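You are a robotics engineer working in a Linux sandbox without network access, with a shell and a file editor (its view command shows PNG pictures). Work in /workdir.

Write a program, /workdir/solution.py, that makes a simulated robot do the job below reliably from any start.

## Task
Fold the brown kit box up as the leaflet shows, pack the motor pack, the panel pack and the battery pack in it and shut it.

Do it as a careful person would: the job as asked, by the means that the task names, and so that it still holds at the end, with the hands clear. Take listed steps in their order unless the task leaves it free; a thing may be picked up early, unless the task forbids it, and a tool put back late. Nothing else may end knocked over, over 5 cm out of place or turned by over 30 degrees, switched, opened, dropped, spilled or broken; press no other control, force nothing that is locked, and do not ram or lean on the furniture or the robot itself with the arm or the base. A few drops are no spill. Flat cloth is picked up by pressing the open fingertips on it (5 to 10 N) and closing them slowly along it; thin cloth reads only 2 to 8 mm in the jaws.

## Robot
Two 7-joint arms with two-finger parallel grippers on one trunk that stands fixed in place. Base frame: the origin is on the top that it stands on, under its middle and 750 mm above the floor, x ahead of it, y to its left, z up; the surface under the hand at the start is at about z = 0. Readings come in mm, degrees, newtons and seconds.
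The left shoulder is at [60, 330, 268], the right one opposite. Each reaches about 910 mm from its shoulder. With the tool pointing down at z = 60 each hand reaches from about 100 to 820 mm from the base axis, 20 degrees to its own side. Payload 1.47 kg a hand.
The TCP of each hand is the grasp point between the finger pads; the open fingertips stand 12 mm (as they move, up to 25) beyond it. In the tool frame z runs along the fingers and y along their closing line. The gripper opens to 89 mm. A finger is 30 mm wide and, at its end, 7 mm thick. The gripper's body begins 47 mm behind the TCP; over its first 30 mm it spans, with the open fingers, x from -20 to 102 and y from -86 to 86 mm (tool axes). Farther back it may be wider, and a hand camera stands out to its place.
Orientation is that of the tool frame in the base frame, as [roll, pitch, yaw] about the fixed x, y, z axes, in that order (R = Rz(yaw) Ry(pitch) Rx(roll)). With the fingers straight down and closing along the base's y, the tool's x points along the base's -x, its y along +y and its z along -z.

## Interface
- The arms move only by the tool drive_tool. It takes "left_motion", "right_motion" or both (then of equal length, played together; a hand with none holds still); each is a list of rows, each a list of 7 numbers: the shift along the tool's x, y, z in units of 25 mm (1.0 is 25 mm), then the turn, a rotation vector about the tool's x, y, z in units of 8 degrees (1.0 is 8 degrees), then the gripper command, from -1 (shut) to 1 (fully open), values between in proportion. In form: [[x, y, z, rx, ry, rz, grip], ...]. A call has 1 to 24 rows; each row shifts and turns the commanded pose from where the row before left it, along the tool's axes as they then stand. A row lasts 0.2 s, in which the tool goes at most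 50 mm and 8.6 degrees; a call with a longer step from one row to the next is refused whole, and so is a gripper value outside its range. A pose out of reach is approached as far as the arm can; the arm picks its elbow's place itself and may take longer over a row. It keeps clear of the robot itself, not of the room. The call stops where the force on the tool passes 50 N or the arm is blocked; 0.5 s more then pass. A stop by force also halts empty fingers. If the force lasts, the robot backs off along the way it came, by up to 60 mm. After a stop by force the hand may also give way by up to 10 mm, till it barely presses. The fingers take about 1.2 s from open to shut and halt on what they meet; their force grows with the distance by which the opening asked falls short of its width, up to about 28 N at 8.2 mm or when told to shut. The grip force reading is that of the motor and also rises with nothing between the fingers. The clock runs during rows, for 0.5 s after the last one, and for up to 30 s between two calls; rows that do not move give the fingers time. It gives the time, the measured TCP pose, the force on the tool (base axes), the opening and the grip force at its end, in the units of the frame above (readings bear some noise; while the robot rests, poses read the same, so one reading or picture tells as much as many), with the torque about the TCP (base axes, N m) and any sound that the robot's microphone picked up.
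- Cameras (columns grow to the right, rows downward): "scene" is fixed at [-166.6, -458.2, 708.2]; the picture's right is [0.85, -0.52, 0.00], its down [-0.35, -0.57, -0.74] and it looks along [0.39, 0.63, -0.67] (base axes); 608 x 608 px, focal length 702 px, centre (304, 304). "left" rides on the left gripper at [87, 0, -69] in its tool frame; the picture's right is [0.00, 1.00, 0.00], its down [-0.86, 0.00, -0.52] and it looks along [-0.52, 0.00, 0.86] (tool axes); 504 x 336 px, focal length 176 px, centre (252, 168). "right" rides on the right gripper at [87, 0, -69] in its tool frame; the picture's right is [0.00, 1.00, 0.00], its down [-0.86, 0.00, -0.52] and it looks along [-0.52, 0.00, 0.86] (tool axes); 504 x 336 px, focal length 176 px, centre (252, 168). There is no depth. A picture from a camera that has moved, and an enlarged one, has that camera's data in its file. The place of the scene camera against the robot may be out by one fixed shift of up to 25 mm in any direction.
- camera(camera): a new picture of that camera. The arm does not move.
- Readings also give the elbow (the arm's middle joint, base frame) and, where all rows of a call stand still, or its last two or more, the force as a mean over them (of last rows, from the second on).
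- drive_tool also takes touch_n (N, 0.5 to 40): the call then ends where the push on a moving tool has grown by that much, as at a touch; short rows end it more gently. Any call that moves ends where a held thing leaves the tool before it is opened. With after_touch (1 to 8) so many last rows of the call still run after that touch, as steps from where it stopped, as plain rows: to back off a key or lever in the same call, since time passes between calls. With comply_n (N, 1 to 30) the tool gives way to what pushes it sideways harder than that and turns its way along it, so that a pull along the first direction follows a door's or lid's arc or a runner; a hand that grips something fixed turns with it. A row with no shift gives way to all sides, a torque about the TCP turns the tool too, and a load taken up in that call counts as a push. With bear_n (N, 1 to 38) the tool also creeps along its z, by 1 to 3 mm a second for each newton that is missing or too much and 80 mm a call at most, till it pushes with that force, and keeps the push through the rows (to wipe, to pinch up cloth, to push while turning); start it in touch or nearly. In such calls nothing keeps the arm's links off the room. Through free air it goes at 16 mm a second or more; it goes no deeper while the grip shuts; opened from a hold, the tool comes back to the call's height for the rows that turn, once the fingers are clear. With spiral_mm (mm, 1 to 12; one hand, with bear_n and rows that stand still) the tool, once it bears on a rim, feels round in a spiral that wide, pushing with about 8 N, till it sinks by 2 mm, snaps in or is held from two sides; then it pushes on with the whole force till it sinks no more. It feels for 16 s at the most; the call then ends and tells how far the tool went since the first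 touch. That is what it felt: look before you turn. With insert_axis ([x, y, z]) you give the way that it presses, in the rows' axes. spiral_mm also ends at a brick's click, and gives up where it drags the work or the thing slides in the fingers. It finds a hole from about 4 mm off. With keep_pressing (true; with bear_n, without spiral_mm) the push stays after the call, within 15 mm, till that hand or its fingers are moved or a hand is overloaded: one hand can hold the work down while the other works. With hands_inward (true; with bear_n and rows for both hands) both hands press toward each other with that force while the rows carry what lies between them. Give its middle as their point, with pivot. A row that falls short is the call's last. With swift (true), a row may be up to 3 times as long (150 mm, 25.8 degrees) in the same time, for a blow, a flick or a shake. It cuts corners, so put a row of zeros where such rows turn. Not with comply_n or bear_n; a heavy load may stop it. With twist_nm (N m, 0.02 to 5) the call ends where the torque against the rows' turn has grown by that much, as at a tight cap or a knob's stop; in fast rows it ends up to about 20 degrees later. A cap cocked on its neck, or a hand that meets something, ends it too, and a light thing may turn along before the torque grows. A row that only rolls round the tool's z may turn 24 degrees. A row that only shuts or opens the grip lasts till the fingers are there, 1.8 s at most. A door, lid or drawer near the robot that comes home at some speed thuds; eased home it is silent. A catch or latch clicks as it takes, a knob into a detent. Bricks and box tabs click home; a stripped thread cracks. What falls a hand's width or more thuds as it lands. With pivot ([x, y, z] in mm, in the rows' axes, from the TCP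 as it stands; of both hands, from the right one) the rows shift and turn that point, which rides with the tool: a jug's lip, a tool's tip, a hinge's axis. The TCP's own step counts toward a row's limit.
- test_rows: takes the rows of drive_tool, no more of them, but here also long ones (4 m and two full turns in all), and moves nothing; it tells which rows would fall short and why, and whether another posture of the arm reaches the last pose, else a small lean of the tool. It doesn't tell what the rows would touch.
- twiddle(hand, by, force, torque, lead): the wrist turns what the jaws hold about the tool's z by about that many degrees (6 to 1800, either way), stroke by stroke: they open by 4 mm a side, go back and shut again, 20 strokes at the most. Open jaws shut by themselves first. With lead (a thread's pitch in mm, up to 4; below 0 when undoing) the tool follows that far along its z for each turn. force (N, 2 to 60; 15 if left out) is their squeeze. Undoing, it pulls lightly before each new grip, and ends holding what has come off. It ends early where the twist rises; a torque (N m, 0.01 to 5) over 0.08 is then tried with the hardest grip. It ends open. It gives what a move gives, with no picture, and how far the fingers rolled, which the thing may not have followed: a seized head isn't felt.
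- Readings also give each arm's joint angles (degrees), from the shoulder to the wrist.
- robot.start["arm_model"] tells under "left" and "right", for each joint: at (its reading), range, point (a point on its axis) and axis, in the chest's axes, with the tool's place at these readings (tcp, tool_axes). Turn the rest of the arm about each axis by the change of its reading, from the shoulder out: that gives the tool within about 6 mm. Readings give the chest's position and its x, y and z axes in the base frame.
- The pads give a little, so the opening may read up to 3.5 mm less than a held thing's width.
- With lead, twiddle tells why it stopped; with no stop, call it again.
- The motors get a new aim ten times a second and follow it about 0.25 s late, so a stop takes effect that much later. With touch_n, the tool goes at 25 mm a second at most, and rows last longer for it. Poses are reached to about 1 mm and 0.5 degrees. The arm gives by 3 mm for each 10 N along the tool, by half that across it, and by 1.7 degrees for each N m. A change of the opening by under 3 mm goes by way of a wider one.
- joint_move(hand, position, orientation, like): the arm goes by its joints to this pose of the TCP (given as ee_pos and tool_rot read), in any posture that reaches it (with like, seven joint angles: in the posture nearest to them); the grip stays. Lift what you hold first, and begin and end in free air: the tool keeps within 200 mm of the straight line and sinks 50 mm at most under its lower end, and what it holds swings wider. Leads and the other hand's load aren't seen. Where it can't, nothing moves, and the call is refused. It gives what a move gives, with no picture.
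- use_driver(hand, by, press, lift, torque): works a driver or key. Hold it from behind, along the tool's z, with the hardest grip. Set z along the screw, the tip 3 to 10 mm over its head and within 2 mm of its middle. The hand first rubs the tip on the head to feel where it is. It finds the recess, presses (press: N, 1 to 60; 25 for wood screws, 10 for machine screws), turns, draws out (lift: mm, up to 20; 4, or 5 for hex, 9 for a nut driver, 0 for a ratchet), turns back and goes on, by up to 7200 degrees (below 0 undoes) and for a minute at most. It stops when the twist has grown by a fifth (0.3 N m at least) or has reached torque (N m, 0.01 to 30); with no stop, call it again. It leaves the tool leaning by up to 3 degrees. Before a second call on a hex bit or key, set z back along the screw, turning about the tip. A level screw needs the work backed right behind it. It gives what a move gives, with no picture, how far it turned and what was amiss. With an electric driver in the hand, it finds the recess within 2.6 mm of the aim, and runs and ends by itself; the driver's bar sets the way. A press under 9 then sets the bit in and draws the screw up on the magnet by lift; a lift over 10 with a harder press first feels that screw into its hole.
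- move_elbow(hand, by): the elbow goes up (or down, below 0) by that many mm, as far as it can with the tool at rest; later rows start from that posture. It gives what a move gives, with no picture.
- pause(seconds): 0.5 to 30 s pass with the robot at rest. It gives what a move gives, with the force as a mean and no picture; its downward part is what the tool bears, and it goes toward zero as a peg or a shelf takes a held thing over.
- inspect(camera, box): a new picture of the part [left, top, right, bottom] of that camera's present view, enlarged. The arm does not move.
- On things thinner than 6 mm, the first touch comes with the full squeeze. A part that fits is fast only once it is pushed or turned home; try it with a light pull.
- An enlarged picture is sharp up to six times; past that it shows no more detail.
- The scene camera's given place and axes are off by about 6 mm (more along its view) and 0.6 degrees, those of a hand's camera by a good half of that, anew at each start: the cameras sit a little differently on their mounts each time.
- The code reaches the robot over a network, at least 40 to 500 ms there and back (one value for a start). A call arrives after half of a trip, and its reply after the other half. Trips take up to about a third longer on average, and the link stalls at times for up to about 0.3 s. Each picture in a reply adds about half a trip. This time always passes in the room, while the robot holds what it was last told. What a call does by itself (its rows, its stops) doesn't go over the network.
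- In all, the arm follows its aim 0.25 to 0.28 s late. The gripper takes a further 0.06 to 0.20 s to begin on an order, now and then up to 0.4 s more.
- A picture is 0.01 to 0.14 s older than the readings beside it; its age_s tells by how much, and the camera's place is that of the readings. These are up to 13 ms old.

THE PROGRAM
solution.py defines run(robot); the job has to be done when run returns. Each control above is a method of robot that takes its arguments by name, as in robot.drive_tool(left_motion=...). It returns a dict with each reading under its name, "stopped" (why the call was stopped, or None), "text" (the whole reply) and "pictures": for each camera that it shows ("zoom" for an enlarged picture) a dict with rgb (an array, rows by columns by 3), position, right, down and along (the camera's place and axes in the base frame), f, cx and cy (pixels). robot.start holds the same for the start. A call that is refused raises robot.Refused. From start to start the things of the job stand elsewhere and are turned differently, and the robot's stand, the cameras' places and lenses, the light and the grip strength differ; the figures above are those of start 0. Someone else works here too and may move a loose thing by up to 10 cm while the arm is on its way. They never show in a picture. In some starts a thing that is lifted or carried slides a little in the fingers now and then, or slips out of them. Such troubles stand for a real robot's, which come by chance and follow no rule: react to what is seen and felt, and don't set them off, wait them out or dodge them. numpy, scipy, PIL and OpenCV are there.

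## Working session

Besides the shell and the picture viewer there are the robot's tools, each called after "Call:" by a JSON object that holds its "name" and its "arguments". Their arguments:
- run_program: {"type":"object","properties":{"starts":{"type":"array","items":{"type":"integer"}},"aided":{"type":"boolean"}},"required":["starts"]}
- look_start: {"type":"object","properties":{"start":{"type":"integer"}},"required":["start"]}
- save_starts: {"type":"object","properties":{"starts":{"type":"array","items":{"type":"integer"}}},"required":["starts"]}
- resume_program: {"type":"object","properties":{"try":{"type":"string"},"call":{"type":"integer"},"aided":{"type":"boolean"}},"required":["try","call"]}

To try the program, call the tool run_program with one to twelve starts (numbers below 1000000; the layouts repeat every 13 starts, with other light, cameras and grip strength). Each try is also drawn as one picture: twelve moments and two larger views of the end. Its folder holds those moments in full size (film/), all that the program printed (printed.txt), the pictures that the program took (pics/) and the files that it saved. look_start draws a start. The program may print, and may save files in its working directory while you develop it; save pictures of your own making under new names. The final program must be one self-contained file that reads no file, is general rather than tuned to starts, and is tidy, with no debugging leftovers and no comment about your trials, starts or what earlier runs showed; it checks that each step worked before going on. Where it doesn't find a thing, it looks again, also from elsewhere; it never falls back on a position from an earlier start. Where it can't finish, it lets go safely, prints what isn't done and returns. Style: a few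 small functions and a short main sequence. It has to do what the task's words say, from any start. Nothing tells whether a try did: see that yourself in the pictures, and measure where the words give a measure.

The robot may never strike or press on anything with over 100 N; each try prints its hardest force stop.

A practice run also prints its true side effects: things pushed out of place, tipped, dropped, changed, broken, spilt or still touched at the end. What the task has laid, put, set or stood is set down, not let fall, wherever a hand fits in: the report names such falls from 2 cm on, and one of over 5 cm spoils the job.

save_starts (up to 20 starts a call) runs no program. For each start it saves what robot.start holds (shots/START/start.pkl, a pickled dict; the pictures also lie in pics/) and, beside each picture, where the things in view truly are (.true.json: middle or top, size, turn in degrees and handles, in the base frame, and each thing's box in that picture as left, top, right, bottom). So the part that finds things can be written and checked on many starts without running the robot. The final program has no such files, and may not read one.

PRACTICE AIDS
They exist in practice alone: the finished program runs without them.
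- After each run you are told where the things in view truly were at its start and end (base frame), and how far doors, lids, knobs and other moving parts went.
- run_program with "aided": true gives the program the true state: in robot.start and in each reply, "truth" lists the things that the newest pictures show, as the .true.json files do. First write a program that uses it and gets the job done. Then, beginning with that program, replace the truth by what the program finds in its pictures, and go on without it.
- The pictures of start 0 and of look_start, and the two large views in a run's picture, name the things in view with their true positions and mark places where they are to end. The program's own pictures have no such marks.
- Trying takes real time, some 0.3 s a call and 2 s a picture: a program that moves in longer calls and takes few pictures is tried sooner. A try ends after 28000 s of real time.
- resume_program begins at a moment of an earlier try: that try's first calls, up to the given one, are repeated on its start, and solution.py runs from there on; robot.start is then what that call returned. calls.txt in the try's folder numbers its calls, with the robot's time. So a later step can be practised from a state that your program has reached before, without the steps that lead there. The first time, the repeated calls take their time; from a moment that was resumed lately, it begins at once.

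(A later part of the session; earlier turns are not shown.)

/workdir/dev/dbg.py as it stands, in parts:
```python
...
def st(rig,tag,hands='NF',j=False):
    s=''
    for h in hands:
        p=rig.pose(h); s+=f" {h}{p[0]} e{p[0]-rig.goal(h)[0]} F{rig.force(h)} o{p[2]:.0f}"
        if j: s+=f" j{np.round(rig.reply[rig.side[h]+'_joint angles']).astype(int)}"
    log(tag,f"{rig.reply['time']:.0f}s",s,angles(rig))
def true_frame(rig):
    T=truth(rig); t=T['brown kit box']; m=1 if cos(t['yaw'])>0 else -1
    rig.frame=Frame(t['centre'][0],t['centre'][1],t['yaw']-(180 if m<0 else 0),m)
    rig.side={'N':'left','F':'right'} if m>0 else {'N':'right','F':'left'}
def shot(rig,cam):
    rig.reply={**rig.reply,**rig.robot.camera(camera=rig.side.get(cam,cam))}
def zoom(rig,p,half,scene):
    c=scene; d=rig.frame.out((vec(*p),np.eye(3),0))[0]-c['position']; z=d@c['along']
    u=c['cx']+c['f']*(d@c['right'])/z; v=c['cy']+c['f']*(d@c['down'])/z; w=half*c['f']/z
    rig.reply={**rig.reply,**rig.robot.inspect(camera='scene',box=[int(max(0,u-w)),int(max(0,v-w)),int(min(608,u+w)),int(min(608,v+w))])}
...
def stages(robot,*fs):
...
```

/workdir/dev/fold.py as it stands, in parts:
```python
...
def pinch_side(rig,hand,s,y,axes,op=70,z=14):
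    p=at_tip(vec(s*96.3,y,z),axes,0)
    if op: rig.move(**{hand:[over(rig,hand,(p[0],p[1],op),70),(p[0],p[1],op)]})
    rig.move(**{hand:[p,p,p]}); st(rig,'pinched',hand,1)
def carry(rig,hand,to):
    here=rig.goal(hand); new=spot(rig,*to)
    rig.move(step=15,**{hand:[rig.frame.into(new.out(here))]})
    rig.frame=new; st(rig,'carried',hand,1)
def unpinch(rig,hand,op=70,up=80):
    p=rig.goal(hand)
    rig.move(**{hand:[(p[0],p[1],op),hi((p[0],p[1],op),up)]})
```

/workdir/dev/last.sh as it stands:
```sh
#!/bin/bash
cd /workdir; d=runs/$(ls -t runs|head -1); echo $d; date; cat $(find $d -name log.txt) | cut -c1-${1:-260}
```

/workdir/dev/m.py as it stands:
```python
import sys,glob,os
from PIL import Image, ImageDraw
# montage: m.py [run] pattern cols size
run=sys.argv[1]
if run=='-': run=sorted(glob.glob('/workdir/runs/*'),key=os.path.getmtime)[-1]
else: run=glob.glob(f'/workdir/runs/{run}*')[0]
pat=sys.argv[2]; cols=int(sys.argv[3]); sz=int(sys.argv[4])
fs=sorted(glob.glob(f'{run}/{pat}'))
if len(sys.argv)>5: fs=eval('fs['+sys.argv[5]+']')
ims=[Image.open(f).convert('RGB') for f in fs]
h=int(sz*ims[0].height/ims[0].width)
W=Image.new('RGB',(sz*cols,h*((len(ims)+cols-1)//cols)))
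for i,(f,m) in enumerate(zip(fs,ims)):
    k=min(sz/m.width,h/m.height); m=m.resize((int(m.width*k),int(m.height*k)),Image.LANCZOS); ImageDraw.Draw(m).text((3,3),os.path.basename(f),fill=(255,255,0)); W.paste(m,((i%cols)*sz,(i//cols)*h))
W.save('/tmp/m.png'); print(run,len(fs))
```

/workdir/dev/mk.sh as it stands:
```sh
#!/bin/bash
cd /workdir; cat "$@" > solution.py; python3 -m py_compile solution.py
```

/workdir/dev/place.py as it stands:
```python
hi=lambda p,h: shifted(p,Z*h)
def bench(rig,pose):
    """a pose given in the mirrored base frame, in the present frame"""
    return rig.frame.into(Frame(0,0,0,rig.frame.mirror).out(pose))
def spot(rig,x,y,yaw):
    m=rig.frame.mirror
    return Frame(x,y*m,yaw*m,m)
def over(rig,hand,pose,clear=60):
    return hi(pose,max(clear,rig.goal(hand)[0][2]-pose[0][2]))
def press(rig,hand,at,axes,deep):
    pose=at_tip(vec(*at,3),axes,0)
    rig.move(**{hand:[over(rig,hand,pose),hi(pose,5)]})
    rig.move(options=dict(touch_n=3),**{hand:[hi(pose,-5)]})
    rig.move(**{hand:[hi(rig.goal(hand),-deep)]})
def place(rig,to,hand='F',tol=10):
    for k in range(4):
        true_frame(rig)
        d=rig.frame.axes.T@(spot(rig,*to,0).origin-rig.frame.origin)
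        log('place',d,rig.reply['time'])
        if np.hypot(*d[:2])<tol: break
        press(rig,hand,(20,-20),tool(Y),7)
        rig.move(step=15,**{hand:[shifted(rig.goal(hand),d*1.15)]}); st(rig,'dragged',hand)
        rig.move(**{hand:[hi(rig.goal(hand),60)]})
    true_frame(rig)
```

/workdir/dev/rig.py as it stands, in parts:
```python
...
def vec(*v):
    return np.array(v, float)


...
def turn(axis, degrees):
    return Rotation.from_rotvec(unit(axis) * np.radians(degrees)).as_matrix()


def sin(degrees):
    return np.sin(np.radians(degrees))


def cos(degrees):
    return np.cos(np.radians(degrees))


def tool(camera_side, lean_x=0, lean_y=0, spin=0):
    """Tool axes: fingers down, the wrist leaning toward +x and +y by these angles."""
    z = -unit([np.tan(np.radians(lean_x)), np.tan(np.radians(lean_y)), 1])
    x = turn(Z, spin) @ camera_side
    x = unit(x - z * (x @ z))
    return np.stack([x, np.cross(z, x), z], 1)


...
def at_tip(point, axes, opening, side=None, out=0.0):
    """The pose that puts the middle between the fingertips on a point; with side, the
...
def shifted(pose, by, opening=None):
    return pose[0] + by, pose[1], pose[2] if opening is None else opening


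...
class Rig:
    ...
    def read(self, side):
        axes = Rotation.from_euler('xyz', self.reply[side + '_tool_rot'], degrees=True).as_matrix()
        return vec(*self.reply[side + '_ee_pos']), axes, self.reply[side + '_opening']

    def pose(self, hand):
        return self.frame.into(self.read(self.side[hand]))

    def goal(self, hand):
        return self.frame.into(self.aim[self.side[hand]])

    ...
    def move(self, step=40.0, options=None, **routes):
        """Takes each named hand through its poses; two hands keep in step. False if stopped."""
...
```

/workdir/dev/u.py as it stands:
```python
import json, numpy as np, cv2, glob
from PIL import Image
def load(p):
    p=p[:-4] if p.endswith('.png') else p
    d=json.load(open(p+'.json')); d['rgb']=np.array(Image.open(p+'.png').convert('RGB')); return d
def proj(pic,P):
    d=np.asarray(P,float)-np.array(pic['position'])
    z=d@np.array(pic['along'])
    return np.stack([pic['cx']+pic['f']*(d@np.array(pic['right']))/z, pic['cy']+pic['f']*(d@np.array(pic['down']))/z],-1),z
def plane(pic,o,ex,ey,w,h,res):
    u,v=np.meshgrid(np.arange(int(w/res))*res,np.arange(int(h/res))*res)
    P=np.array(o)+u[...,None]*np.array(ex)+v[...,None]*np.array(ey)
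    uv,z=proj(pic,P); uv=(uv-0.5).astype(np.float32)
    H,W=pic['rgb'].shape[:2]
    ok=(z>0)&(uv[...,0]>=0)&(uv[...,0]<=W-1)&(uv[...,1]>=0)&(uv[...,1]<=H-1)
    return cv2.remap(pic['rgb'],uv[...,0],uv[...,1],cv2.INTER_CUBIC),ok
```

Call:
{"name": "resume_program", "arguments": {"try": "042_start3", "call": 87, "aided": true}}

```text
start 3: the program ran to its end; ended at 181 s after 20 calls; force stops 0; side effects: kit box left back ear is still touched; picture: runs/045_start3/film.png
truly, at the start (base frame, mm): brown kit box middle [174.0, 145.0, 2.0], turned -12.0 degrees; motor pack middle [197.0, -169.0, 22.0], turned -63.0 degrees; brown kit box inside top [174.0, 147.0, 3.0], turned -12.0 degrees; panel pack middle [270.0, -140.0, 17.0], turned -72.0 degrees; battery pack middle [342.0, -111.0, 18.0], turned -60.0 degrees; box leaflet middle [473.0, 211.0, 133.0], turned -81.0 degrees; brown kit box right back ear middle [312.0, 213.0, 2.0], turned to 0.0 degrees (shut 90.0, open 0.0); brown kit box right side middle [292.0, 120.0, 2.0], turned to 0.0 degrees (shut 90.0, open 0.0); brown kit box right lid wing middle [321.0, 307.0, 2.0], turned to 0.0 degrees (shut 90.0, open 0.0); pack board middle [270.0, -140.0, 4.0], turned -68.0 degrees; brown kit box right front ear middle [272.0, 25.0, 2.0], turned to -0.0 degrees (shut 90.0, open 0.0); brown kit box back wall middle [194.0, 239.0, 2.0], turned to -0.0 degrees (shut 90.0, open 0.0); brown kit box lid middle [213.0, 327.0, 2.0], turned to 0.0 degrees (shut 90.0, open 0.0); brown kit box lid flap middle [231.0, 411.0, 2.0], turned to 0.0 degrees (shut 90.0, open 0.0); brown kit box front wall middle [154.0, 52.0, 2.0], turned to -0.0 degrees (shut 90.0, open 0.0); brown kit box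 wall top middle [148.0, 25.0, 2.0], turned to -0.0 degrees (shut 90.0, open 0.0)
truly, at the end (base frame, mm): brown kit box middle [197.0, 152.0, 2.0], turned 4.0 degrees; motor pack middle [197.0, -169.0, 22.0], turned -63.0 degrees; brown kit box inside top [197.0, 154.0, 3.0], turned 4.0 degrees; panel pack middle [270.0, -140.0, 17.0], turned -72.0 degrees; battery pack middle [342.0, -111.0, 18.0], turned -60.0 degrees; brown kit box right front ear middle [270.0, 89.0, 26.0], turned to 89.6 degrees (shut 90.0, open 0.0); brown kit box inner wall middle [202.0, 88.0, 26.0], turned to 91.2 degrees (shut 90.0, open 0.0); brown kit box front wall middle [203.0, 80.0, 26.0], turned to 89.4 degrees (shut 90.0, open 0.0); brown kit box wall top middle [203.0, 84.0, 50.0], turned to 87.9 degrees (shut 90.0, open 0.0); brown kit box right side middle [294.0, 159.0, 26.0], turned to 89.2 degrees (shut 90.0, open 0.0); brown kit box left front ear middle [135.0, 79.0, 26.0], turned to 89.6 degrees (shut 90.0, open 0.0); brown kit box left side middle [101.0, 145.0, 26.0], turned to 89.5 degrees (shut 90.0, open 0.0); brown kit box right back ear middle [262.0, 232.0, 26.0], turned to 75.7 degrees (shut 90.0, open 0.0); brown kit box back wall middle [190.0, 248.0, 2.0], turned to -0.0 degrees (shut 90.0, open 0.0); pack board middle [270.0, -140.0, 4.0], turned -68.0 degrees; box leaflet middle [473.0, 211.0, 133.0], turned -81.0 degrees
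truly, parts that move: brown kit box right back ear turns from 90 (shut) to 0 (open) degrees: 0 at the start, 0 to 75.8 on the way, 75.7 at the end; brown kit box right side turns from 90 (shut) to 0 (open) degrees: 0 at the start, 0 to 89.8 on the way, 89.2 at the end; brown kit box right lid wing turns from 90 (shut) to 0 (open) degrees: 0 at the start, 0 to 0.1 on the way, 0.1 at the end; brown kit box right front ear turns from 90 (shut) to 0 (open) degrees: -0 at the start, -0 to 90.8 on the way, 89.6 at the end; brown kit box back wall turns from 90 (shut) to 0 (open) degrees: -0 at the start, -0 to 0.6 on the way, -0 at the end; brown kit box lid turns from 90 (shut) to 0 (open) degrees: 0 at the start, 0 to 0 on the way, 0 at the end; brown kit box lid flap turns from 90 (shut) to 0 (open) degrees: 0 at the start, 0 to 0 on the way, 0 at the end; brown kit box front wall turns from 90 (shut) to 0 (open) degrees: -0 at the start, -0 to 90.6 on the way, 89.4 at the end
```

```bash
cd /workdir && dev/last.sh
```

```text
runs/045_start3
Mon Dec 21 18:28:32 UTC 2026
N off 154s  N[ 95.9  35.5 108.4] e[0. 0. 0.] F[ 0.4 -0.7 -0.1] o30 F[-68.5 -67.9  67.5] e[0.5 3.1 0.3] F[-0.5 -3.7 11.6] o65 fw=90 iw=46 nfe=90 ns=90 fbe=76 ffe=91 fs=90 wt=43 box[1 3 2] 0 t0
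N over 158s  N[ 54.5 -57.3  80.1] e[0. 0. 0.] F[-0.6  0.6 -0.5] o55 F[-69.7 -70.8  67.6] e[0.5 3.1 0.4] F[-0.2 -3.4 11.1] o65 fw=90 iw=46 nfe=90 ns=90 fbe=76 ffe=91 fs=90 wt=43 box[0 0 2] 0 t0
   ! 3 stopped in row 7 (right hand): the held thing left the tool; the commanded pose is now the measured one
roll 162s  N[ 55.2 -55.3  43.6] e[0.2 0.6 0.6] F[-0.1  0.5  3.1] o38 F[-70.3 -69.5  66. ] e[ 0.4 -0.5 -0.4] F[ 0.3  0.9 -0.1] o63 fw=90 iw=58 nfe=90 ns=90 fbe=76 ffe=90 fs=89 wt=81 box[0 0 2] 0 t0
deep 164s  N[ 55.6 -56.5  31. ] e[0. 0. 0.] F[0.6 0.7 0.9] o36 F[-70.3 -69.4  66. ] e[ 0.4 -0.4 -0.4] F[-0.9 -0.   0. ] o63 fw=88 iw=55 nfe=90 ns=90 fbe=76 ffe=90 fs=89 wt=93 box[ 0 -1  2] 0 t0
roll 165s  N[ 55.1 -59.7  30.8] e[ 0.1 -0.2 -0.6] F[ 2.3 -0.1 -0.2] o29 F[-70.7 -69.4  66.2] e[-0.  -0.5 -0.2] F[-3.   0.5  1.3] o63 fw=89 iw=66 nfe=90 ns=90 fbe=76 ffe=90 fs=89 wt=91 box[ 0 -1  3] 0 t1
roll 166s  N[ 55.  -66.8  30.7] e[0. 0. 0.] F[1.1 1.5 0.1] o18 F[-70.6 -69.8  67.2] e[ 0.  -0.9  0.8] F[-3.7 -2.4  3.7] o63 fw=89 iw=94 nfe=90 ns=90 fbe=76 ffe=90 fs=88 wt=76 box[ 1 -2  3] 0 t1
squeezed 167s  N[ 54.9 -68.4  31.1] e[-0.1 -1.6  0.4] F[ 2.4 -1.3 -0.7] o10 F[-70.7 -68.8  66.9] e[0.  0.1 0.5] F[-2.1  0.7  2.6] o63 fw=90 iw=109 nfe=90 ns=90 fbe=76 ffe=90 fs=88 wt=71 box[0 0 3] 0 t1
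loose 169s  N[ 54.6 -67.7  31.4] e[0. 0. 0.] F[-0.4 -0.6  0.1] o11 F[-70.3 -69.6  66. ] e[ 0.4 -0.6 -0.4] F[ 0.6 -0.  -0.3] o63 fw=90 iw=104 nfe=90 ns=90 fbe=76 ffe=90 fs=88 wt=75 box[1 0 2] 0 t0
   ! 10 heard: click, click
lean 4 21.8 173s  F[-66.4 -66.6  58.1] e[ 4.3  2.3 13.5] F[ 3.3 -8.3 27. ] o72 fw=91 iw=92 nfe=91 ns=89 fbe=76 ffe=91 fs=89 wt=87 box[1 0 2] 0 t0
pressed 173s  N[ 54.6 -67.5  31.3] e[ 0.   0.2 -0.1] F[ 0.3  0.7 -0.1] o11 F[-66.4 -66.6  58.1] e[ 4.3  2.3 13.5] F[ 3.3 -8.3 27. ] o72 fw=91 iw=92 nfe=91 ns=89 fbe=76 ffe=91 fs=89 wt=87 box[1 0 2] 0 t0
squeezed 174s  N[ 54.6 -67.4  31.1] e[-0.3 -0.6  0.4] F[-2.4  1.1  3.9] o9 F[-66.3 -66.5  58.1] e[ 4.4  2.4 13.5] F[ 4.3 -7.8 27.8] o72 fw=90 iw=92 nfe=90 ns=89 fbe=76 ffe=90 fs=89 wt=89 box[1 1 2] 0 t0
   ! 15 stopped in row 1 (right hand): the held thing left the tool; the commanded pose is now the measured one
eased 177s  N[ 55.1 -67.5  31.4] e[-0.1  0.2  0. ] F[ 1.4 -0.8  0.3] o9 F[-69.5 -66.9  62. ] e[1.1 2.  3.4] F[ 1.  -2.   7.8] o67 fw=90 iw=91 nfe=90 ns=90 fbe=76 ffe=90 fs=89 wt=89 box[2 1 2] 0 t0
F off 179s  N[ 54.9 -67.7  31.4] e[-0.3  0.   0. ] F[ 1.  -0.5  1. ] o9 F[-69.1 -68.5 127.1] e[0. 0. 0.] F[0.2 0.3 0.2] o89 fw=90 iw=91 nfe=90 ns=90 fbe=76 ffe=90 fs=89 wt=89 box[1 1 2] 0 t0
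free 181s  N[ 54.9 -67.7  31.4] e[0. 0. 0.] F[0.2 0.4 0. ] o41 F[-69.1 -68.5 127. ] e[ 0.   0.  -0.1] F[ 0.   0.2 -0.1] o89 fw=89 iw=91 nfe=90 ns=90 fbe=76 ffe=90 fs=89 wt=88 box[1 0 2] 0 t0
==== lock done, calls 18
```

```bash
cd /workdir
tail -6 runs/045_start3/calls.txt; python3 - <<'EOF'
import sys; sys.path.insert(0,'/workdir/dev')
from u import *
p=load('/workdir/shots/8/pics/000_scene.png')
t=[t for t in json.load(open('/workdir/shots/8/pics/000_scene.true.json'))['things'] if t['name']=='brown kit box'][0]
a=np.radians(t['yaw']); ex=np.array([np.cos(a),np.sin(a),0]); ey=np.array([-np.sin(a),np.cos(a),0])
o=np.array(t['centre'])+ex*170+ey*320; o[2]=3
im,ok=plane(p,o,-ey,-ex,520,340,0.4)
Image.fromarray(im).save('/tmp/a.png')
EOF
```

```text
102 174.2 s drive_tool
103 175.3 s drive_tool
104 176.6 s drive_tool
105 179.0 s drive_tool
106 180.6 s drive_tool
107 180.7 s inspect
```

View /tmp/a.png

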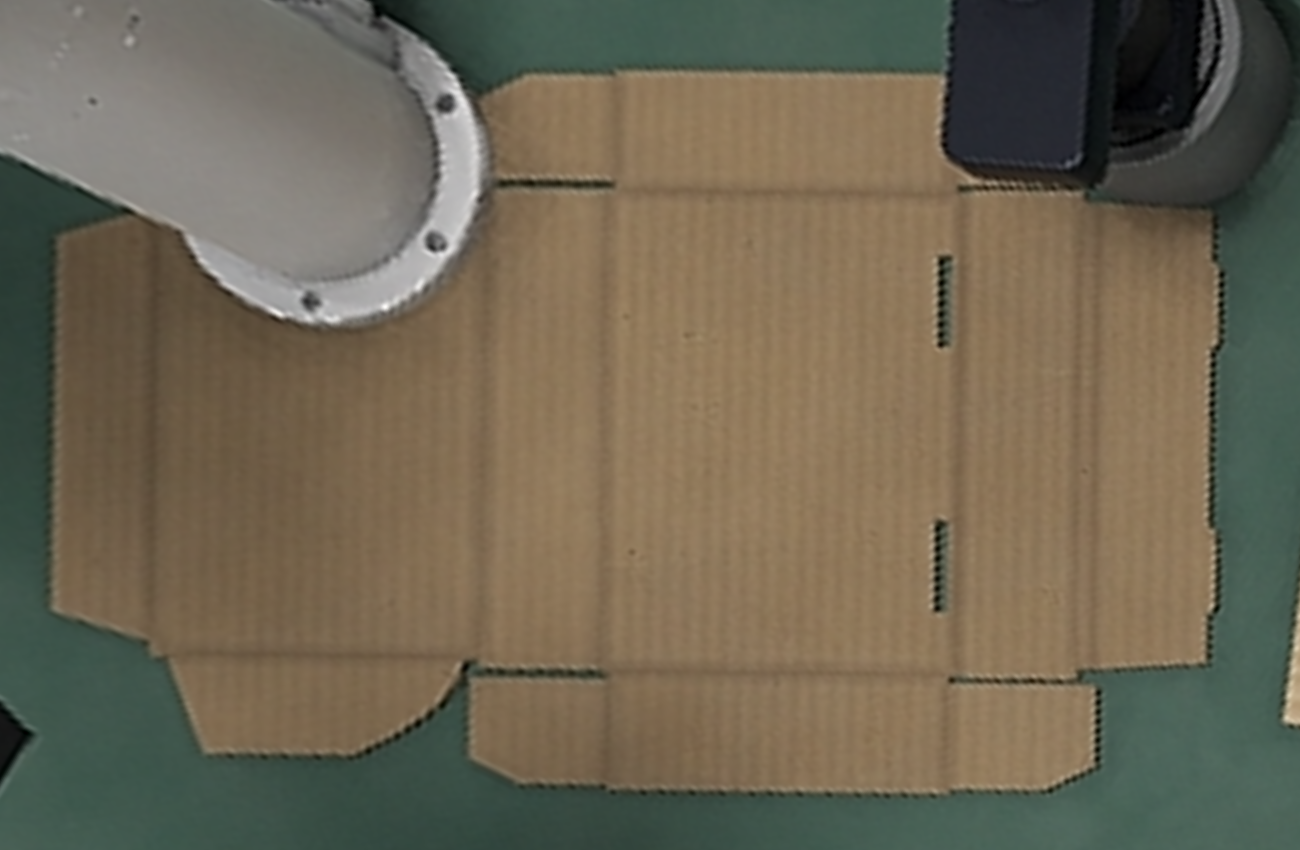

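```bash
cd /workdir && cat > dev/s6.py <<'EOF'
def about(pose,point,axis,deg,opening=None):
    R=turn(axis,deg); return point+R@(pose[0]-point),R@pose[1],pose[2] if opening is None else opening
def poke(point,normal,axes):
    """shut fingers touching a panel at a point; normal points from the panel to the fingers"""
    return at_tip(point+axes[:,0]*15*np.clip(5*normal@axes[:,0],-1,1)+axes[:,1]*7*np.clip(5*normal@axes[:,1],-1,1),axes,0)
BACK=vec(0,71.7,1.5)
def take_tray(rig):
    true_frame(rig)
    rig.move(N=[hi(rig.goal('N'),90)]); rig.move(N=[bench(rig,(vec(300,250,200),tool(X),0))])
    p=at_tip(vec(0,-68,10),tool(X),0)
    rig.move(F=[shifted(p,Z*90,40),shifted(p,0,40)]); rig.move(F=[p]*3); st(rig,'pinched',j=1)
    rig.move(F=[about(p,BACK,X,-5)]); st(rig,'tilted','F')
    carry(rig,'F',(190,40,0))
def back_ear(rig):
    ax=tool(X,6,-6)
    def at(a,out=0):
        r=np.interp(a,[20,60],[42,38]); d=vec(sin(a),cos(a),0); n=vec(-cos(a),sin(a),0)
        return poke(vec(-98,68.2,18)+d*r+n*(1.5+out),n,ax)
    rig.move(N=[hi(at(0,18),90),at(0,18)]); st(rig,'beside',j=1)
    rig.move(N=[at(a) for a in np.r_[np.arange(0,150,12),152,152]]); st(rig,'ear in',j=1)
    rig.move(N=[at(a) for a in np.arange(135,55,-15)]+[at(60),hi(at(60),90)]); st(rig,'ear out')
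    rig.move(N=[bench(rig,(vec(330,480,300),tool(X),0))]); st(rig,'N parked',j=1)
def tilt(rig):
    p=at_tip(vec(0,-68,10),tool(X),0)
    for a in (16,32,48,64):
        rig.move(F=[about(p,BACK,X,-b) for b in (a-8,a)]); st(rig,f'tilt {a}','F',1)
    zoom(rig,(0,50,30),200,rig.scene)
    rig.move(F=[about(p,BACK,X,-b) for b in np.arange(56,4,-8)]); st(rig,'down','F',1)
def run(robot):
    stages(robot,take_tray,back_ear,tilt)
EOF
dev/mk.sh dev/rig.py dev/dbg.py dev/place.py dev/fold.py dev/s2.py dev/s6.py
```

```text
(no output)
```

Call:
{"name": "resume_program", "arguments": {"try": "045_start3", "call": 106, "aided": true}}

```text
start 3: the program ran to its end; ended at 197 s after 10 calls; force stops 1, the hardest at 59 N; side effects: kit box front is still touched; kit box inner is still touched; kit box left side is still touched; picture: runs/046_start3/film.png
truly, at the start (base frame, mm): brown kit box middle [174.0, 145.0, 2.0], turned -12.0 degrees; motor pack middle [197.0, -169.0, 22.0], turned -63.0 degrees; brown kit box inside top [174.0, 147.0, 3.0], turned -12.0 degrees; panel pack middle [270.0, -140.0, 17.0], turned -72.0 degrees; battery pack middle [342.0, -111.0, 18.0], turned -60.0 degrees; box leaflet middle [473.0, 211.0, 133.0], turned -81.0 degrees; brown kit box right back ear middle [312.0, 213.0, 2.0], turned to 0.0 degrees (shut 90.0, open 0.0); brown kit box right side middle [292.0, 120.0, 2.0], turned to 0.0 degrees (shut 90.0, open 0.0); brown kit box right lid wing middle [321.0, 307.0, 2.0], turned to 0.0 degrees (shut 90.0, open 0.0); pack board middle [270.0, -140.0, 4.0], turned -68.0 degrees; brown kit box right front ear middle [272.0, 25.0, 2.0], turned to -0.0 degrees (shut 90.0, open 0.0); brown kit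 box back wall middle [194.0, 239.0, 2.0], turned to -0.0 degrees (shut 90.0, open 0.0); brown kit box lid middle [213.0, 327.0, 2.0], turned to 0.0 degrees (shut 90.0, open 0.0); brown kit box lid flap middle [231.0, 411.0, 2.0], turned to 0.0 degrees (shut 90.0, open 0.0); brown kit box front wall middle [154.0, 52.0, 2.0], turned to -0.0 degrees (shut 90.0, open 0.0); brown kit box wall top middle [148.0, 25.0, 2.0], turned to -0.0 degrees (shut 90.0, open 0.0)
truly, at the end (base frame, mm): brown kit box middle [223.0, 22.0, 6.0], turned -17.0 degrees; motor pack middle [197.0, -169.0, 22.0], turned -63.0 degrees; brown kit box inside top [223.0, 24.0, 8.0], turned -17.0 degrees; panel pack middle [270.0, -140.0, 17.0], turned -72.0 degrees; battery pack middle [342.0, -111.0, 18.0], turned -60.0 degrees; brown kit box inner wall middle [204.0, -38.0, 36.0], turned to 106.1 degrees (shut 90.0, open 0.0); brown kit box front wall middle [203.0, -44.0, 35.0], turned to 90.4 degrees (shut 90.0, open 0.0); brown kit box wall top middle [204.0, -40.0, 59.0], turned to 74.2 degrees (shut 90.0, open 0.0); brown kit box left back ear middle [156.0, 143.0, 24.0], turned to -7.4 degrees (shut 90.0, open 0.0); brown kit box left front ear middle [140.0, -22.0, 34.0], turned to 89.8 degrees (shut 90.0, open 0.0); brown kit box left side middle [131.0, 51.0, 30.0], turned to 91.6 degrees (shut 90.0, open 0.0); brown kit box right front ear middle [268.0, -61.0, 35.0], turned to 89.9 degrees (shut 90.0, open 0.0); brown kit box back wall middle [250.0, 114.0, 2.0], turned to 3.7 degrees (shut 90.0, open 0.0); brown kit box right side middle [316.0, -4.0, 30.0], turned to 88.6 degrees (shut 90.0, open 0.0); brown kit box left lid wing middle [172.0, 235.0, 2.0], turned to 0.3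 degrees (shut 90.0, open 0.0); pack board middle [270.0, -140.0, 4.0], turned -68.0 degrees
truly, parts that move: brown kit box right back ear turns from 90 (shut) to 0 (open) degrees: 0 at the start, 0 to 75.8 on the way, 75.6 at the end; brown kit box right side turns from 90 (shut) to 0 (open) degrees: 0 at the start, 0 to 90 on the way, 88.6 at the end; brown kit box right lid wing turns from 90 (shut) to 0 (open) degrees: 0 at the start, 0 to 0.5 on the way, 0.5 at the end; brown kit box right front ear turns from 90 (shut) to 0 (open) degrees: -0 at the start, -0 to 91.4 on the way, 89.9 at the end; brown kit box back wall turns from 90 (shut) to 0 (open) degrees: -0 at the start, -0.3 to 3.7 on the way, 3.7 at the end; brown kit box lid turns from 90 (shut) to 0 (open) degrees: 0 at the start, 0 to 0.7 on the way, 0 at the end; brown kit box lid flap turns from 90 (shut) to 0 (open) degrees: 0 at the start, 0 to 0 on the way, 0 at the end; brown kit box front wall turns from 90 (shut) to 0 (open) degrees: -0 at the start, -0 to 90.6 on the way, 90.4 at the end
```

```bash
cd /workdir && dev/last.sh
```

```text
runs/046_start3
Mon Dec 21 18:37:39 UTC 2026
pinched 187s  N[110.4  89.4 199.3] e[ 0.2 -0.4  0. ] F[ 0.3  0.9 -0.3] o0 j[ 74 -63 -44 155 -38  82  56] F[ -1.5 -68.8  33.8] e[0. 0. 0.] F[-0.  -0.1  0.8] o9 j[ 75  14  -3 136   1  30  66] fw=90 iw=107 nfe=90 ns=90 fbe=76 ffe=90 fs=88 wt=74 box[0 0 2] 0 t0
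tilted 189s  F[  1.1 -64.9  46.2] e[0. 0. 0.] F[-0.4 -0.2  0.6] o9 bw=3 fw=90 iw=107 nfe=90 ns=89 fbe=76 ffe=90 fs=88 wt=74 box[3 1 9] 0 t4
carried 191s  F[  0.7 -64.9  44.4] e[0. 0. 0.] F[ 0.6 -0.1  0.4] o9 j[ 73  -1  -5 153  -4  33  71] bw=3 fw=90 iw=107 nfe=90 ns=89 fbe=76 ffe=90 fs=88 wt=74 box[3 1 7] 0 t4
==== take_tray done, calls 6
beside 194s  N[-130.4  112.    45.4] e[0. 0. 0.] F[ 0.6 -0.2 -0.3] o0 j[ 97 -36 -18 180  -8  42  90] F[  0.4 -65.4  44.6] e[-0.3 -0.5  0.2] F[-0.2  0.2  0.1] o9 j[ 73  -1  -5 153  -4  33  71] bw=4 fw=90 iw=106 nfe=90 ns=89 fbe=76 ffe=90 fs=88 wt=74 box[3 0 8] 
   ! 8 left hand out of reach, approached as far as the arm can: row 11 (row 11: the arm would meet the other arm; short by 4.0 mm and 0.0 degrees)
   ! 8 stopped in row 11 (left hand): the force on the tool passed its limit at 59 N (the readings are from after the stop); the commanded pose is now the measured one
FAILED stopped in row 11 (left hand): the force on the tool passed its limit at 59 N (the readings are from after the stop); the commanded pose is now the measured one
at 197s  N[-55.1  83.5  37.7] e[0. 0. 0.] F[-3.7  0.4  1.5] o0 j[ 91 -20 -27 171 -12  36  76] F[  9.2 -79.4  42.4] e[0. 0. 0.] F[ 3.9 -0.5  1.6] o16 j[ 71  -2  -6 155  -3  32  72] bw=4 fw=90 iw=106 nfe=90 ns=92 fbe=76 ffe=90 fs=89 wt=74 box[ 33 -18   6] -17 t4
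```

```bash
cd /workdir && ls runs/046_start3/film; python3 dev/m.py - 'film/*.png' 3 600 -4:
```

```text
00_151s.png
01_160s.png
02_160s.png
03_168s.png
04_168s.png
05_178s.png
06_178s.png
07_180s.png
08_180s.png
09_191s.png
10_191s.png
11_197s.png
/workdir/runs/046_start3 4
```

View /workdir/runs/046_start3/film.png

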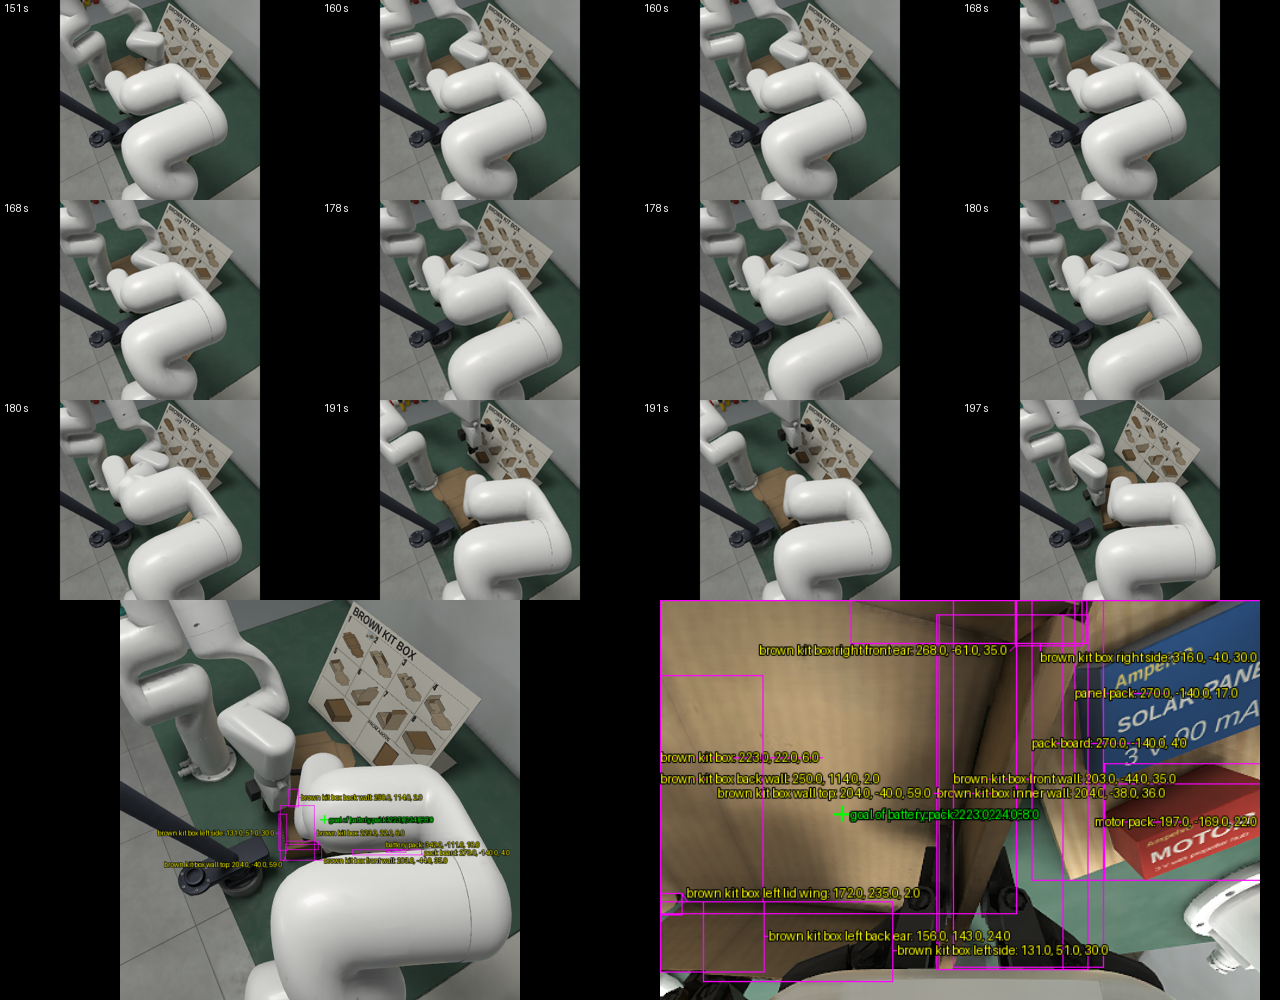

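```bash
cd /workdir && cat > dev/s6.py <<'EOF'
def about(pose,point,axis,deg,opening=None):
    R=turn(axis,deg); return point+R@(pose[0]-point),R@pose[1],pose[2] if opening is None else opening
def poke(point,normal,axes):
    """shut fingers touching a panel at a point; normal points from the panel to the fingers"""
    return at_tip(point+axes[:,0]*15*np.clip(5*normal@axes[:,0],-1,1)+axes[:,1]*7*np.clip(5*normal@axes[:,1],-1,1),axes,0)
BACK=vec(0,71.7,1.5)
def take_tray(rig):
    true_frame(rig)
    rig.move(N=[hi(rig.goal('N'),90)]); st(rig,'N up','N')
    rig.reply=rig.robot.pause(seconds=5); shot(rig,'N'); st(rig,'waited','N')
    pinch_side(rig,'N',1,35,tool(Y),50)
    carry(rig,'N',(190,62,0))
def back_ear(rig):
    ax=tool(Y)
    def at(a,out=0):
        r=np.interp(a,[20,60],[30,38]); d=vec(sin(a),cos(a),0); n=vec(-cos(a),sin(a),0)
        return poke(vec(-98,68.2,16)+d*r+n*(1.5+out),n,ax)
    rig.move(F=[hi(at(0,18),90),at(0,18)]); st(rig,'beside',j=1)
    rig.move(F=[at(a) for a in np.r_[np.arange(0,61,12)]]); st(rig,'ear 60',j=1)
    rig.move(F=[at(a) for a in np.r_[np.arange(72,150,12),152,152]]); st(rig,'ear in',j=1)
    rig.move(F=[at(a) for a in np.arange(135,55,-15)]+[at(60),hi(at(60),90)]); st(rig,'ear out')
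    unpinch(rig,'N',40,120)
    rig.move(N=[bench(rig,(vec(330,480,300),tool(X),0))]); st(rig,'N parked',j=1)
def tilt(rig):
    true_frame(rig)
    p=at_tip(vec(0,-68,12),tool(X),0)
    rig.move(F=[shifted(p,Z*90,40),shifted(p,0,40)]); st(rig,'astride','F'); rig.move(F=[shifted(p,0,14)]*3); st(rig,'14','F')
    rig.move(F=[shifted(p,0,7)]*3); st(rig,'7','F'); rig.move(F=[p]*3); st(rig,'pinched','F',j=1)
    rig.move(F=[about(p,BACK,X,-b) for b in (8,16)]); st(rig,f'tilt','F',1)
    carry(rig,'F',(190,10,0))
    for a in (32,48,64):
        rig.move(F=[about(p,BACK,X,-b) for b in (a-8,a)]); st(rig,f'tilt {a}','F',1)
    zoom(rig,(0,50,30),200,rig.scene)
    rig.move(F=[about(p,BACK,X,-b) for b in np.arange(56,15,-8)]); st(rig,'down','F',1)
    carry(rig,'F',(190,60,0))
    rig.move(F=[about(p,BACK,X,-b) for b in (8,0)]); st(rig,'down','F',1)
def run(robot):
    stages(robot,take_tray,back_ear,tilt)
EOF
dev/mk.sh dev/rig.py dev/dbg.py dev/place.py dev/fold.py dev/s2.py dev/s6.py
```

```text
(no output)
```

Call:
{"name": "resume_program", "arguments": {"try": "045_start3", "call": 106, "aided": true}}

```text
start 3: the program ran to its end; ended at 196 s after 10 calls; force stops 0; side effects: kit box right side is still touched; picture: runs/047_start3/film.png
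truly, at the start (base frame, mm): brown kit box middle [174.0, 145.0, 2.0], turned -12.0 degrees; motor pack middle [197.0, -169.0, 22.0], turned -63.0 degrees; brown kit box inside top [174.0, 147.0, 3.0], turned -12.0 degrees; panel pack middle [270.0, -140.0, 17.0], turned -72.0 degrees; battery pack middle [342.0, -111.0, 18.0], turned -60.0 degrees; box leaflet middle [473.0, 211.0, 133.0], turned -81.0 degrees; brown kit box right back ear middle [312.0, 213.0, 2.0], turned to 0.0 degrees (shut 90.0, open 0.0); brown kit box right side middle [292.0, 120.0, 2.0], turned to 0.0 degrees (shut 90.0, open 0.0); brown kit box right lid wing middle [321.0, 307.0, 2.0], turned to 0.0 degrees (shut 90.0, open 0.0); pack board middle [270.0, -140.0, 4.0], turned -68.0 degrees; brown kit box right front ear middle [272.0, 25.0, 2.0], turned to -0.0 degrees (shut 90.0, open 0.0); brown kit box back wall middle [194.0, 239.0, 2.0], turned to -0.0 degrees (shut 90.0, open 0.0); brown kit box lid middle [213.0, 327.0, 2.0], turned to 0.0 degrees (shut 90.0, open 0.0); brown kit box lid flap middle [231.0, 411.0, 2.0], turned to 0.0 degrees (shut 90.0, open 0.0); brown kit box front wall middle [154.0, 52.0, 2.0], turned to -0.0 degrees (shut 90.0, open 0.0); brown kit box wall top middle [148.0, 25.0, 2.0], turned to -0.0 degrees (shut 90.0, open 0.0)
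truly, at the end (base frame, mm): brown kit box middle [189.0, 62.0, 2.0], turned 0.0 degrees; motor pack middle [197.0, -169.0, 22.0], turned -63.0 degrees; brown kit box inside top [189.0, 64.0, 4.0], turned 0.0 degrees; panel pack middle [270.0, -140.0, 17.0], turned -72.0 degrees; battery pack middle [342.0, -111.0, 18.0], turned -60.0 degrees; brown kit box right side middle [285.0, 62.0, 27.0], turned to 89.7 degrees (shut 90.0, open 0.0); brown kit box right back ear middle [259.0, 137.0, 27.0], turned to 75.7 degrees (shut 90.0, open 0.0); brown kit box left back ear middle [87.0, 157.0, 26.0], turned to -11.5 degrees (shut 90.0, open 0.0); brown kit box back wall middle [189.0, 158.0, 2.0], turned to -0.5 degrees (shut 90.0, open 0.0); brown kit box inner wall middle [189.0, -2.0, 28.0], turned to 104.9 degrees (shut 90.0, open 0.0); brown kit box left side middle [92.0, 63.0, 26.0], turned to 89.0 degrees (shut 90.0, open 0.0); brown kit box wall top middle [188.0, -6.0, 51.0], turned to 73.9 degrees (shut 90.0, open 0.0); brown kit box front wall middle [189.0, -9.0, 26.0], turned to 89.7 degrees (shut 90.0, open 0.0); brown kit box right lid wing middle [299.0, 251.0, 2.0], turned to 0.1 degrees (shut 90.0, open 0.0); brown kit box left lid wing middle [79.0, 252.0, 2.0], turned to 0.1 degrees (shut 90.0, open 0.0); brown kit box lid middle [189.0, 249.0, 2.0], turned to 0.2 degrees (shut 90.0, open 0.0)
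truly, parts that move: brown kit box right back ear turns from 90 (shut) to 0 (open) degrees: 0 at the start, 0 to 75.7 on the way, 75.7 at the end; brown kit box right side turns from 90 (shut) to 0 (open) degrees: 0 at the start, 0 to 89.8 on the way, 89.7 at the end; brown kit box right lid wing turns from 90 (shut) to 0 (open) degrees: 0 at the start, 0 to 0.1 on the way, 0.1 at the end; brown kit box right front ear turns from 90 (shut) to 0 (open) degrees: -0 at the start, -0 to 89.6 on the way, 89.6 at the end; brown kit box back wall turns from 90 (shut) to 0 (open) degrees: -0 at the start, -0.5 to -0 on the way, -0.5 at the end; brown kit box lid turns from 90 (shut) to 0 (open) degrees: 0 at the start, 0 to 0.2 on the way, 0.2 at the end; brown kit box lid flap turns from 90 (shut) to 0 (open) degrees: 0 at the start, 0 to 0 on the way, 0 at the end; brown kit box front wall turns from 90 (shut) to 0 (open) degrees: -0 at the start, -0 to 89.7 on the way, 89.7 at the end
```

```bash
cd /workdir && dev/last.sh
```

```text
runs/047_start3
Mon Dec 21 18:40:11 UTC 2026
N up 181s  N[ 55.9 -66.7 122.7] e[0.8 0.7 1.4] F[ 2.4  0.6 -1. ] o41 fw=90 iw=106 nbe=-12 nfe=90 ns=90 fbe=76 ffe=90 fs=88 wt=72 box[0 0 2] 0 t0
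waited 186s  N[ 55.8 -66.9 122.8] e[0.6 0.6 1.5] F[ 1.9  1.  -1.5] o41 fw=90 iw=106 nbe=-12 nfe=90 ns=90 fbe=76 fs=88 wt=72 box[0 0 2] 0 t0
pinched 191s  N[95.7 35.3 38.5] e[0. 0. 0.] F[-0.2  0.7 -0.3] o3 j[ 68 -19 -46 169 -30  27 145] fw=90 iw=106 nfe=90 ns=89 fbe=76 fs=90 wt=73 box[-1  0  2] 0 t0
carried 193s  N[95.5 34.8 39.3] e[0. 0. 0.] F[-0.2 -0.2 -0.4] o3 j[ 85  -5 -41 159  -7  25 141] fw=90 iw=105 nbe=-12 nfe=90 ns=89 fbe=76 fs=90 wt=74 box[-1  0  2] 0 t0
==== take_tray done, calls 6
   ! 7 right hand out of reach, approached as far as the arm can: row 3 (row 3: the arm would meet the other arm; short by 6.0 mm and 1.0 degrees)
beside 195s  N[95.4 34.9 39.3] e[-0.1  0.1  0. ] F[ 0.1 -0.5 -0.8] o3 j[ 85  -5 -41 159  -7  25 141] F[-120.8   94.2  131.7] e[0. 0. 0.] F[ 0.4  0.3 -0.9] o13 j[ 82  10   7 121  -3  49   1] fw=90 iw=105 nbe=-12 nfe=90 ns=89 fbe=76 fs=90 wt=74 box[-1  1  2] 0 t
   ! 8 right hand out of reach, approached as far as the arm can: row 1 (row 1: the arm would meet the other arm; short by 30.0 mm and 0.0 degrees)
FAILED a pose was out of reach
at 196s  N[95.4 34.8 39.3] e[-0.1  0.   0. ] F[ 0.9  0.6 -0.4] o3 j[ 85  -5 -41 159  -7  25 141] F[-119.9   93.8  129.5] e[0. 0. 0.] F[ 0.7 -0.2  0.7] o0 j[ 82  10   7 122  -3  48   1] fw=90 iw=105 nbe=-12 nfe=90 ns=89 fbe=76 fs=90 wt=74 box[-1  0  2] 0 t0
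```

```bash
cd /workdir && python3 - <<'EOF'
s=open('dev/s6.py').read()
s=s.replace("""    rig.move(N=[hi(rig.goal('N'),90)]); st(rig,'N up','N')
    rig.reply=rig.robot.pause(seconds=5); shot(rig,'N'); st(rig,'waited','N')
""","""    st(rig,'start','N')
    for k in range(3):
        rig.reply=rig.robot.pause(seconds=1); shot(rig,'N'); st(rig,'waited','N')
    rig.move(N=[hi(rig.goal('N'),90)]); st(rig,'N up','N')
""")
s=s.replace("""    ax=tool(Y)
    def at(a,out=0):
""","""    def at(a,out=0):
        ax=tool(Y,0,np.interp(a,[30,80],[-12,0]))
""").replace("hi(at(0,18),90),at(0,18)","hi(at(0,18),55),at(0,18)").replace("[at(60),hi(at(60),90)]","[at(60),hi(at(60),55),shifted(at(60),vec(20,-90,70))]")
open('dev/s6.py','w').write(s)
EOF
dev/mk.sh dev/rig.py dev/dbg.py dev/place.py dev/fold.py dev/s2.py dev/s6.py
```

```text
(no output)
```

Call:
{"name": "resume_program", "arguments": {"try": "045_start3", "call": 106, "aided": true}}

```text
start 3: the program ran to its end; ended at 200 s after 16 calls; force stops 1, the hardest at 58 N; side effects: kit box right side is still touched; kit box left back ear is still touched; picture: runs/048_start3/film.png
truly, at the start (base frame, mm): brown kit box middle [174.0, 145.0, 2.0], turned -12.0 degrees; motor pack middle [197.0, -169.0, 22.0], turned -63.0 degrees; brown kit box inside top [174.0, 147.0, 3.0], turned -12.0 degrees; panel pack middle [270.0, -140.0, 17.0], turned -72.0 degrees; battery pack middle [342.0, -111.0, 18.0], turned -60.0 degrees; box leaflet middle [473.0, 211.0, 133.0], turned -81.0 degrees; brown kit box right back ear middle [312.0, 213.0, 2.0], turned to 0.0 degrees (shut 90.0, open 0.0); brown kit box right side middle [292.0, 120.0, 2.0], turned to 0.0 degrees (shut 90.0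, open 0.0); brown kit box right lid wing middle [321.0, 307.0, 2.0], turned to 0.0 degrees (shut 90.0, open 0.0); pack board middle [270.0, -140.0, 4.0], turned -68.0 degrees; brown kit box right front ear middle [272.0, 25.0, 2.0], turned to -0.0 degrees (shut 90.0, open 0.0); brown kit box back wall middle [194.0, 239.0, 2.0], turned to -0.0 degrees (shut 90.0, open 0.0); brown kit box lid middle [213.0, 327.0, 2.0], turned to 0.0 degrees (shut 90.0, open 0.0); brown kit box lid flap middle [231.0, 411.0, 2.0], turned to 0.0 degrees (shut 90.0, open 0.0); brown kit box front wall middle [154.0, 52.0, 2.0], turned to -0.0 degrees (shut 90.0, open 0.0); brown kit box wall top middle [148.0, 25.0, 2.0], turned to -0.0 degrees (shut 90.0, open 0.0)
truly, at the end (base frame, mm): brown kit box middle [213.0, 45.0, 12.0], turned 3.0 degrees; motor pack middle [197.0, -169.0, 22.0], turned -63.0 degrees; brown kit box inside top [213.0, 47.0, 13.0], turned 3.0 degrees; panel pack middle [270.0, -140.0, 17.0], turned -72.0 degrees; battery pack middle [342.0, -111.0, 18.0], turned -60.0 degrees; brown kit box right side middle [308.0, 52.0, 39.0], turned to 90.8 degrees (shut 90.0, open 0.0); brown kit box left back ear middle [110.0, 137.0, 23.0], turned to -5.6 degrees (shut 90.0, open 0.0); brown kit box right back ear middle [279.0, 125.0, 30.0], turned to 76.0 degrees (shut 90.0, open 0.0); brown kit box left side middle [117.0, 43.0, 33.0], turned to 91.6 degrees (shut 90.0, open 0.0); brown kit box right front ear middle [282.0, -17.0, 44.0], turned to 89.6 degrees (shut 90.0, open 0.0); brown kit box left lid wing middle [94.0, 228.0, 2.0], turned to 1.5 degrees (shut 90.0, open 0.0); brown kit box back wall middle [209.0, 141.0, 5.0], turned to 5.5 degrees (shut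 90.0, open 0.0); brown kit box inner wall middle [215.0, -17.0, 44.0], turned to 104.3 degrees (shut 90.0, open 0.0); brown kit box wall top middle [215.0, -18.0, 67.0], turned to 74.5 degrees (shut 90.0, open 0.0); brown kit box front wall middle [216.0, -24.0, 43.0], turned to 89.7 degrees (shut 90.0, open 0.0); brown kit box lid middle [204.0, 231.0, 5.0], turned to 0.2 degrees (shut 90.0, open 0.0)
truly, parts that move: brown kit box right back ear turns from 90 (shut) to 0 (open) degrees: 0 at the start, 0 to 76 on the way, 76 at the end; brown kit box right side turns from 90 (shut) to 0 (open) degrees: 0 at the start, 0 to 91.1 on the way, 90.8 at the end; brown kit box right lid wing turns from 90 (shut) to 0 (open) degrees: 0 at the start, 0 to 0 on the way, 0 at the end; brown kit box right front ear turns from 90 (shut) to 0 (open) degrees: -0 at the start, -0 to 89.6 on the way, 89.6 at the end; brown kit box back wall turns from 90 (shut) to 0 (open) degrees: -0 at the start, -0.1 to 5.8 on the way, 5.5 at the end; brown kit box lid turns from 90 (shut) to 0 (open) degrees: 0 at the start, -0.1 to 0.3 on the way, 0.2 at the end; brown kit box lid flap turns from 90 (shut) to 0 (open) degrees: 0 at the start, 0 to 0 on the way, 0 at the end; brown kit box front wall turns from 90 (shut) to 0 (open) degrees: -0 at the start, -0 to 89.7 on the way, 89.7 at the end
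```

```bash
cd /workdir && dev/last.sh 330
```

```text
runs/048_start3
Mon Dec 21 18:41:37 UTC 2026
start 180s  N[ 55.1 -67.4  31.3] e[0. 0. 0.] F[-0.1  0.9  0. ] o41 fw=90 iw=106 nbe=-12 nfe=90 ns=90 fbe=76 ffe=90 fs=88 wt=72 box[0 0 2] 0 t0
waited 181s  N[ 55.1 -67.4  31.2] e[ 0.   0.  -0.1] F[ 0.6  0.4 -0.6] o41 fw=90 iw=106 nbe=-12 nfe=90 ns=90 fbe=76 ffe=90 fs=88 wt=72 box[0 0 2] 0 t0
waited 183s  N[ 55.1 -67.4  31.2] e[ 0.   0.  -0.1] F[-0.4  0.1 -0.8] o41 fw=90 iw=106 nbe=-12 nfe=90 ns=90 fbe=76 ffe=90 fs=88 wt=72 box[0 0 2] 0 t0
waited 185s  N[ 55.1 -67.4  31.2] e[ 0.   0.  -0.1] F[0.5 0.3 0.6] o41 fw=90 iw=106 nbe=-12 nfe=90 ns=90 fbe=76 ffe=90 fs=88 wt=72 box[0 0 2] 0 t0
N up 186s  N[ 56.1 -66.5 123. ] e[0. 0. 0.] F[ 1.4  0.3 -1.1] o41 fw=90 iw=106 nbe=-12 nfe=90 ns=90 fbe=76 ffe=90 fs=88 wt=72 box[0 0 2] 0 t0
pinched 191s  N[96.6 35.1 37.9] e[0. 0. 0.] F[-0.4  0.2 -0.1] o3 j[ 69 -18 -46 168 -29  28 145] fw=90 iw=106 nfe=90 ns=90 fbe=76 ffe=90 fs=90 wt=73 box[0 1 2] 0 t0
carried 193s  N[95.8 34.4 39.6] e[0. 0. 0.] F[ 0.8  0.2 -0.3] o3 j[ 85  -5 -41 158  -7  26 141] fw=90 iw=105 nbe=-12 nfe=90 ns=89 fbe=76 ffe=90 fs=89 wt=74 box[0 0 3] 0 t1
==== take_tray done, calls 10
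beside 195s  N[95.7 34.5 41.1] e[-0.1  0.1  1.5] F[-2.5  2.2  4.4] o3 j[ 85  -5 -41 159  -7  25 140] F[-116.4   99.5   60.7] e[ 8.1  6.4 20.9] F[ 9.8 -7.2 33.5] o0 j[ 83  14   5 136  -7  17   5] bw=5 fw=90 iw=105 nbe=-10 nfe=90 ns=88 fbe=76 ffe=90 fs=90 wt=74 box[-1  0  8] 0 t5
ear 60 197s  N[103.4  32.4  41.2] e[ 7.6 -2.   1.6] F[17.  -3.2 -4.2] o4 j[ 85  -4 -41 158  -8  24 140] F[-93.6 114.   60.5] e[-20.8  12.6  19. ] F[-28.6   5.1  24.9] o0 j[ 79  18   6 126  -2  29  -5] bw=6 fw=90 iw=105 nbe=-3 nfe=90 ns=92 fbe=76 ffe=90 fs=91 wt=74 box[6 1 9] -3 t6
ear in 199s  N[115.5  24.9  47.5] e[19.7 -9.5  7.9] F[ 34.4 -11.7  -1.6] o6 j[ 84  -4 -41 157  -8  23 143] F[-92.7  71.1  60.6] e[-20.9  20.7  20.2] F[-31.3  19.1  23. ] o0 j[ 78  13   7 132  -2  32  -6] bw=6 fw=90 iw=104 nbe=-3 nfe=90 ns=92 fbe=76 ffe=90 fs=91 wt=74 box[ 26 -23  11] 7 t6
   ! 14 stopped in row 2 (right hand): the force on the tool passed its limit at 58 N (the readings are from after the stop); the commanded pose is now the measured one
FAILED stopped in row 2 (right hand): the force on the tool passed its limit at 58 N (the readings are from after the stop); the commanded pose is now the measured one
at 200s  N[116.3  25.1  47.2] e[0. 0. 0.] F[ 0.9 -1.2  0.2] o3 j[ 84  -4 -40 157  -8  22 143] F[-92.7  72.7  62.2] e[0. 0. 0.] F[-0.1  0.1  3.5] o0 j[ 78  13   7 132  -1  32  -7] bw=6 fw=90 iw=104 nbe=-6 nfe=90 ns=92 fbe=76 ffe=90 fs=91 wt=74 box[ 23 -17  12] 3 t6
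```

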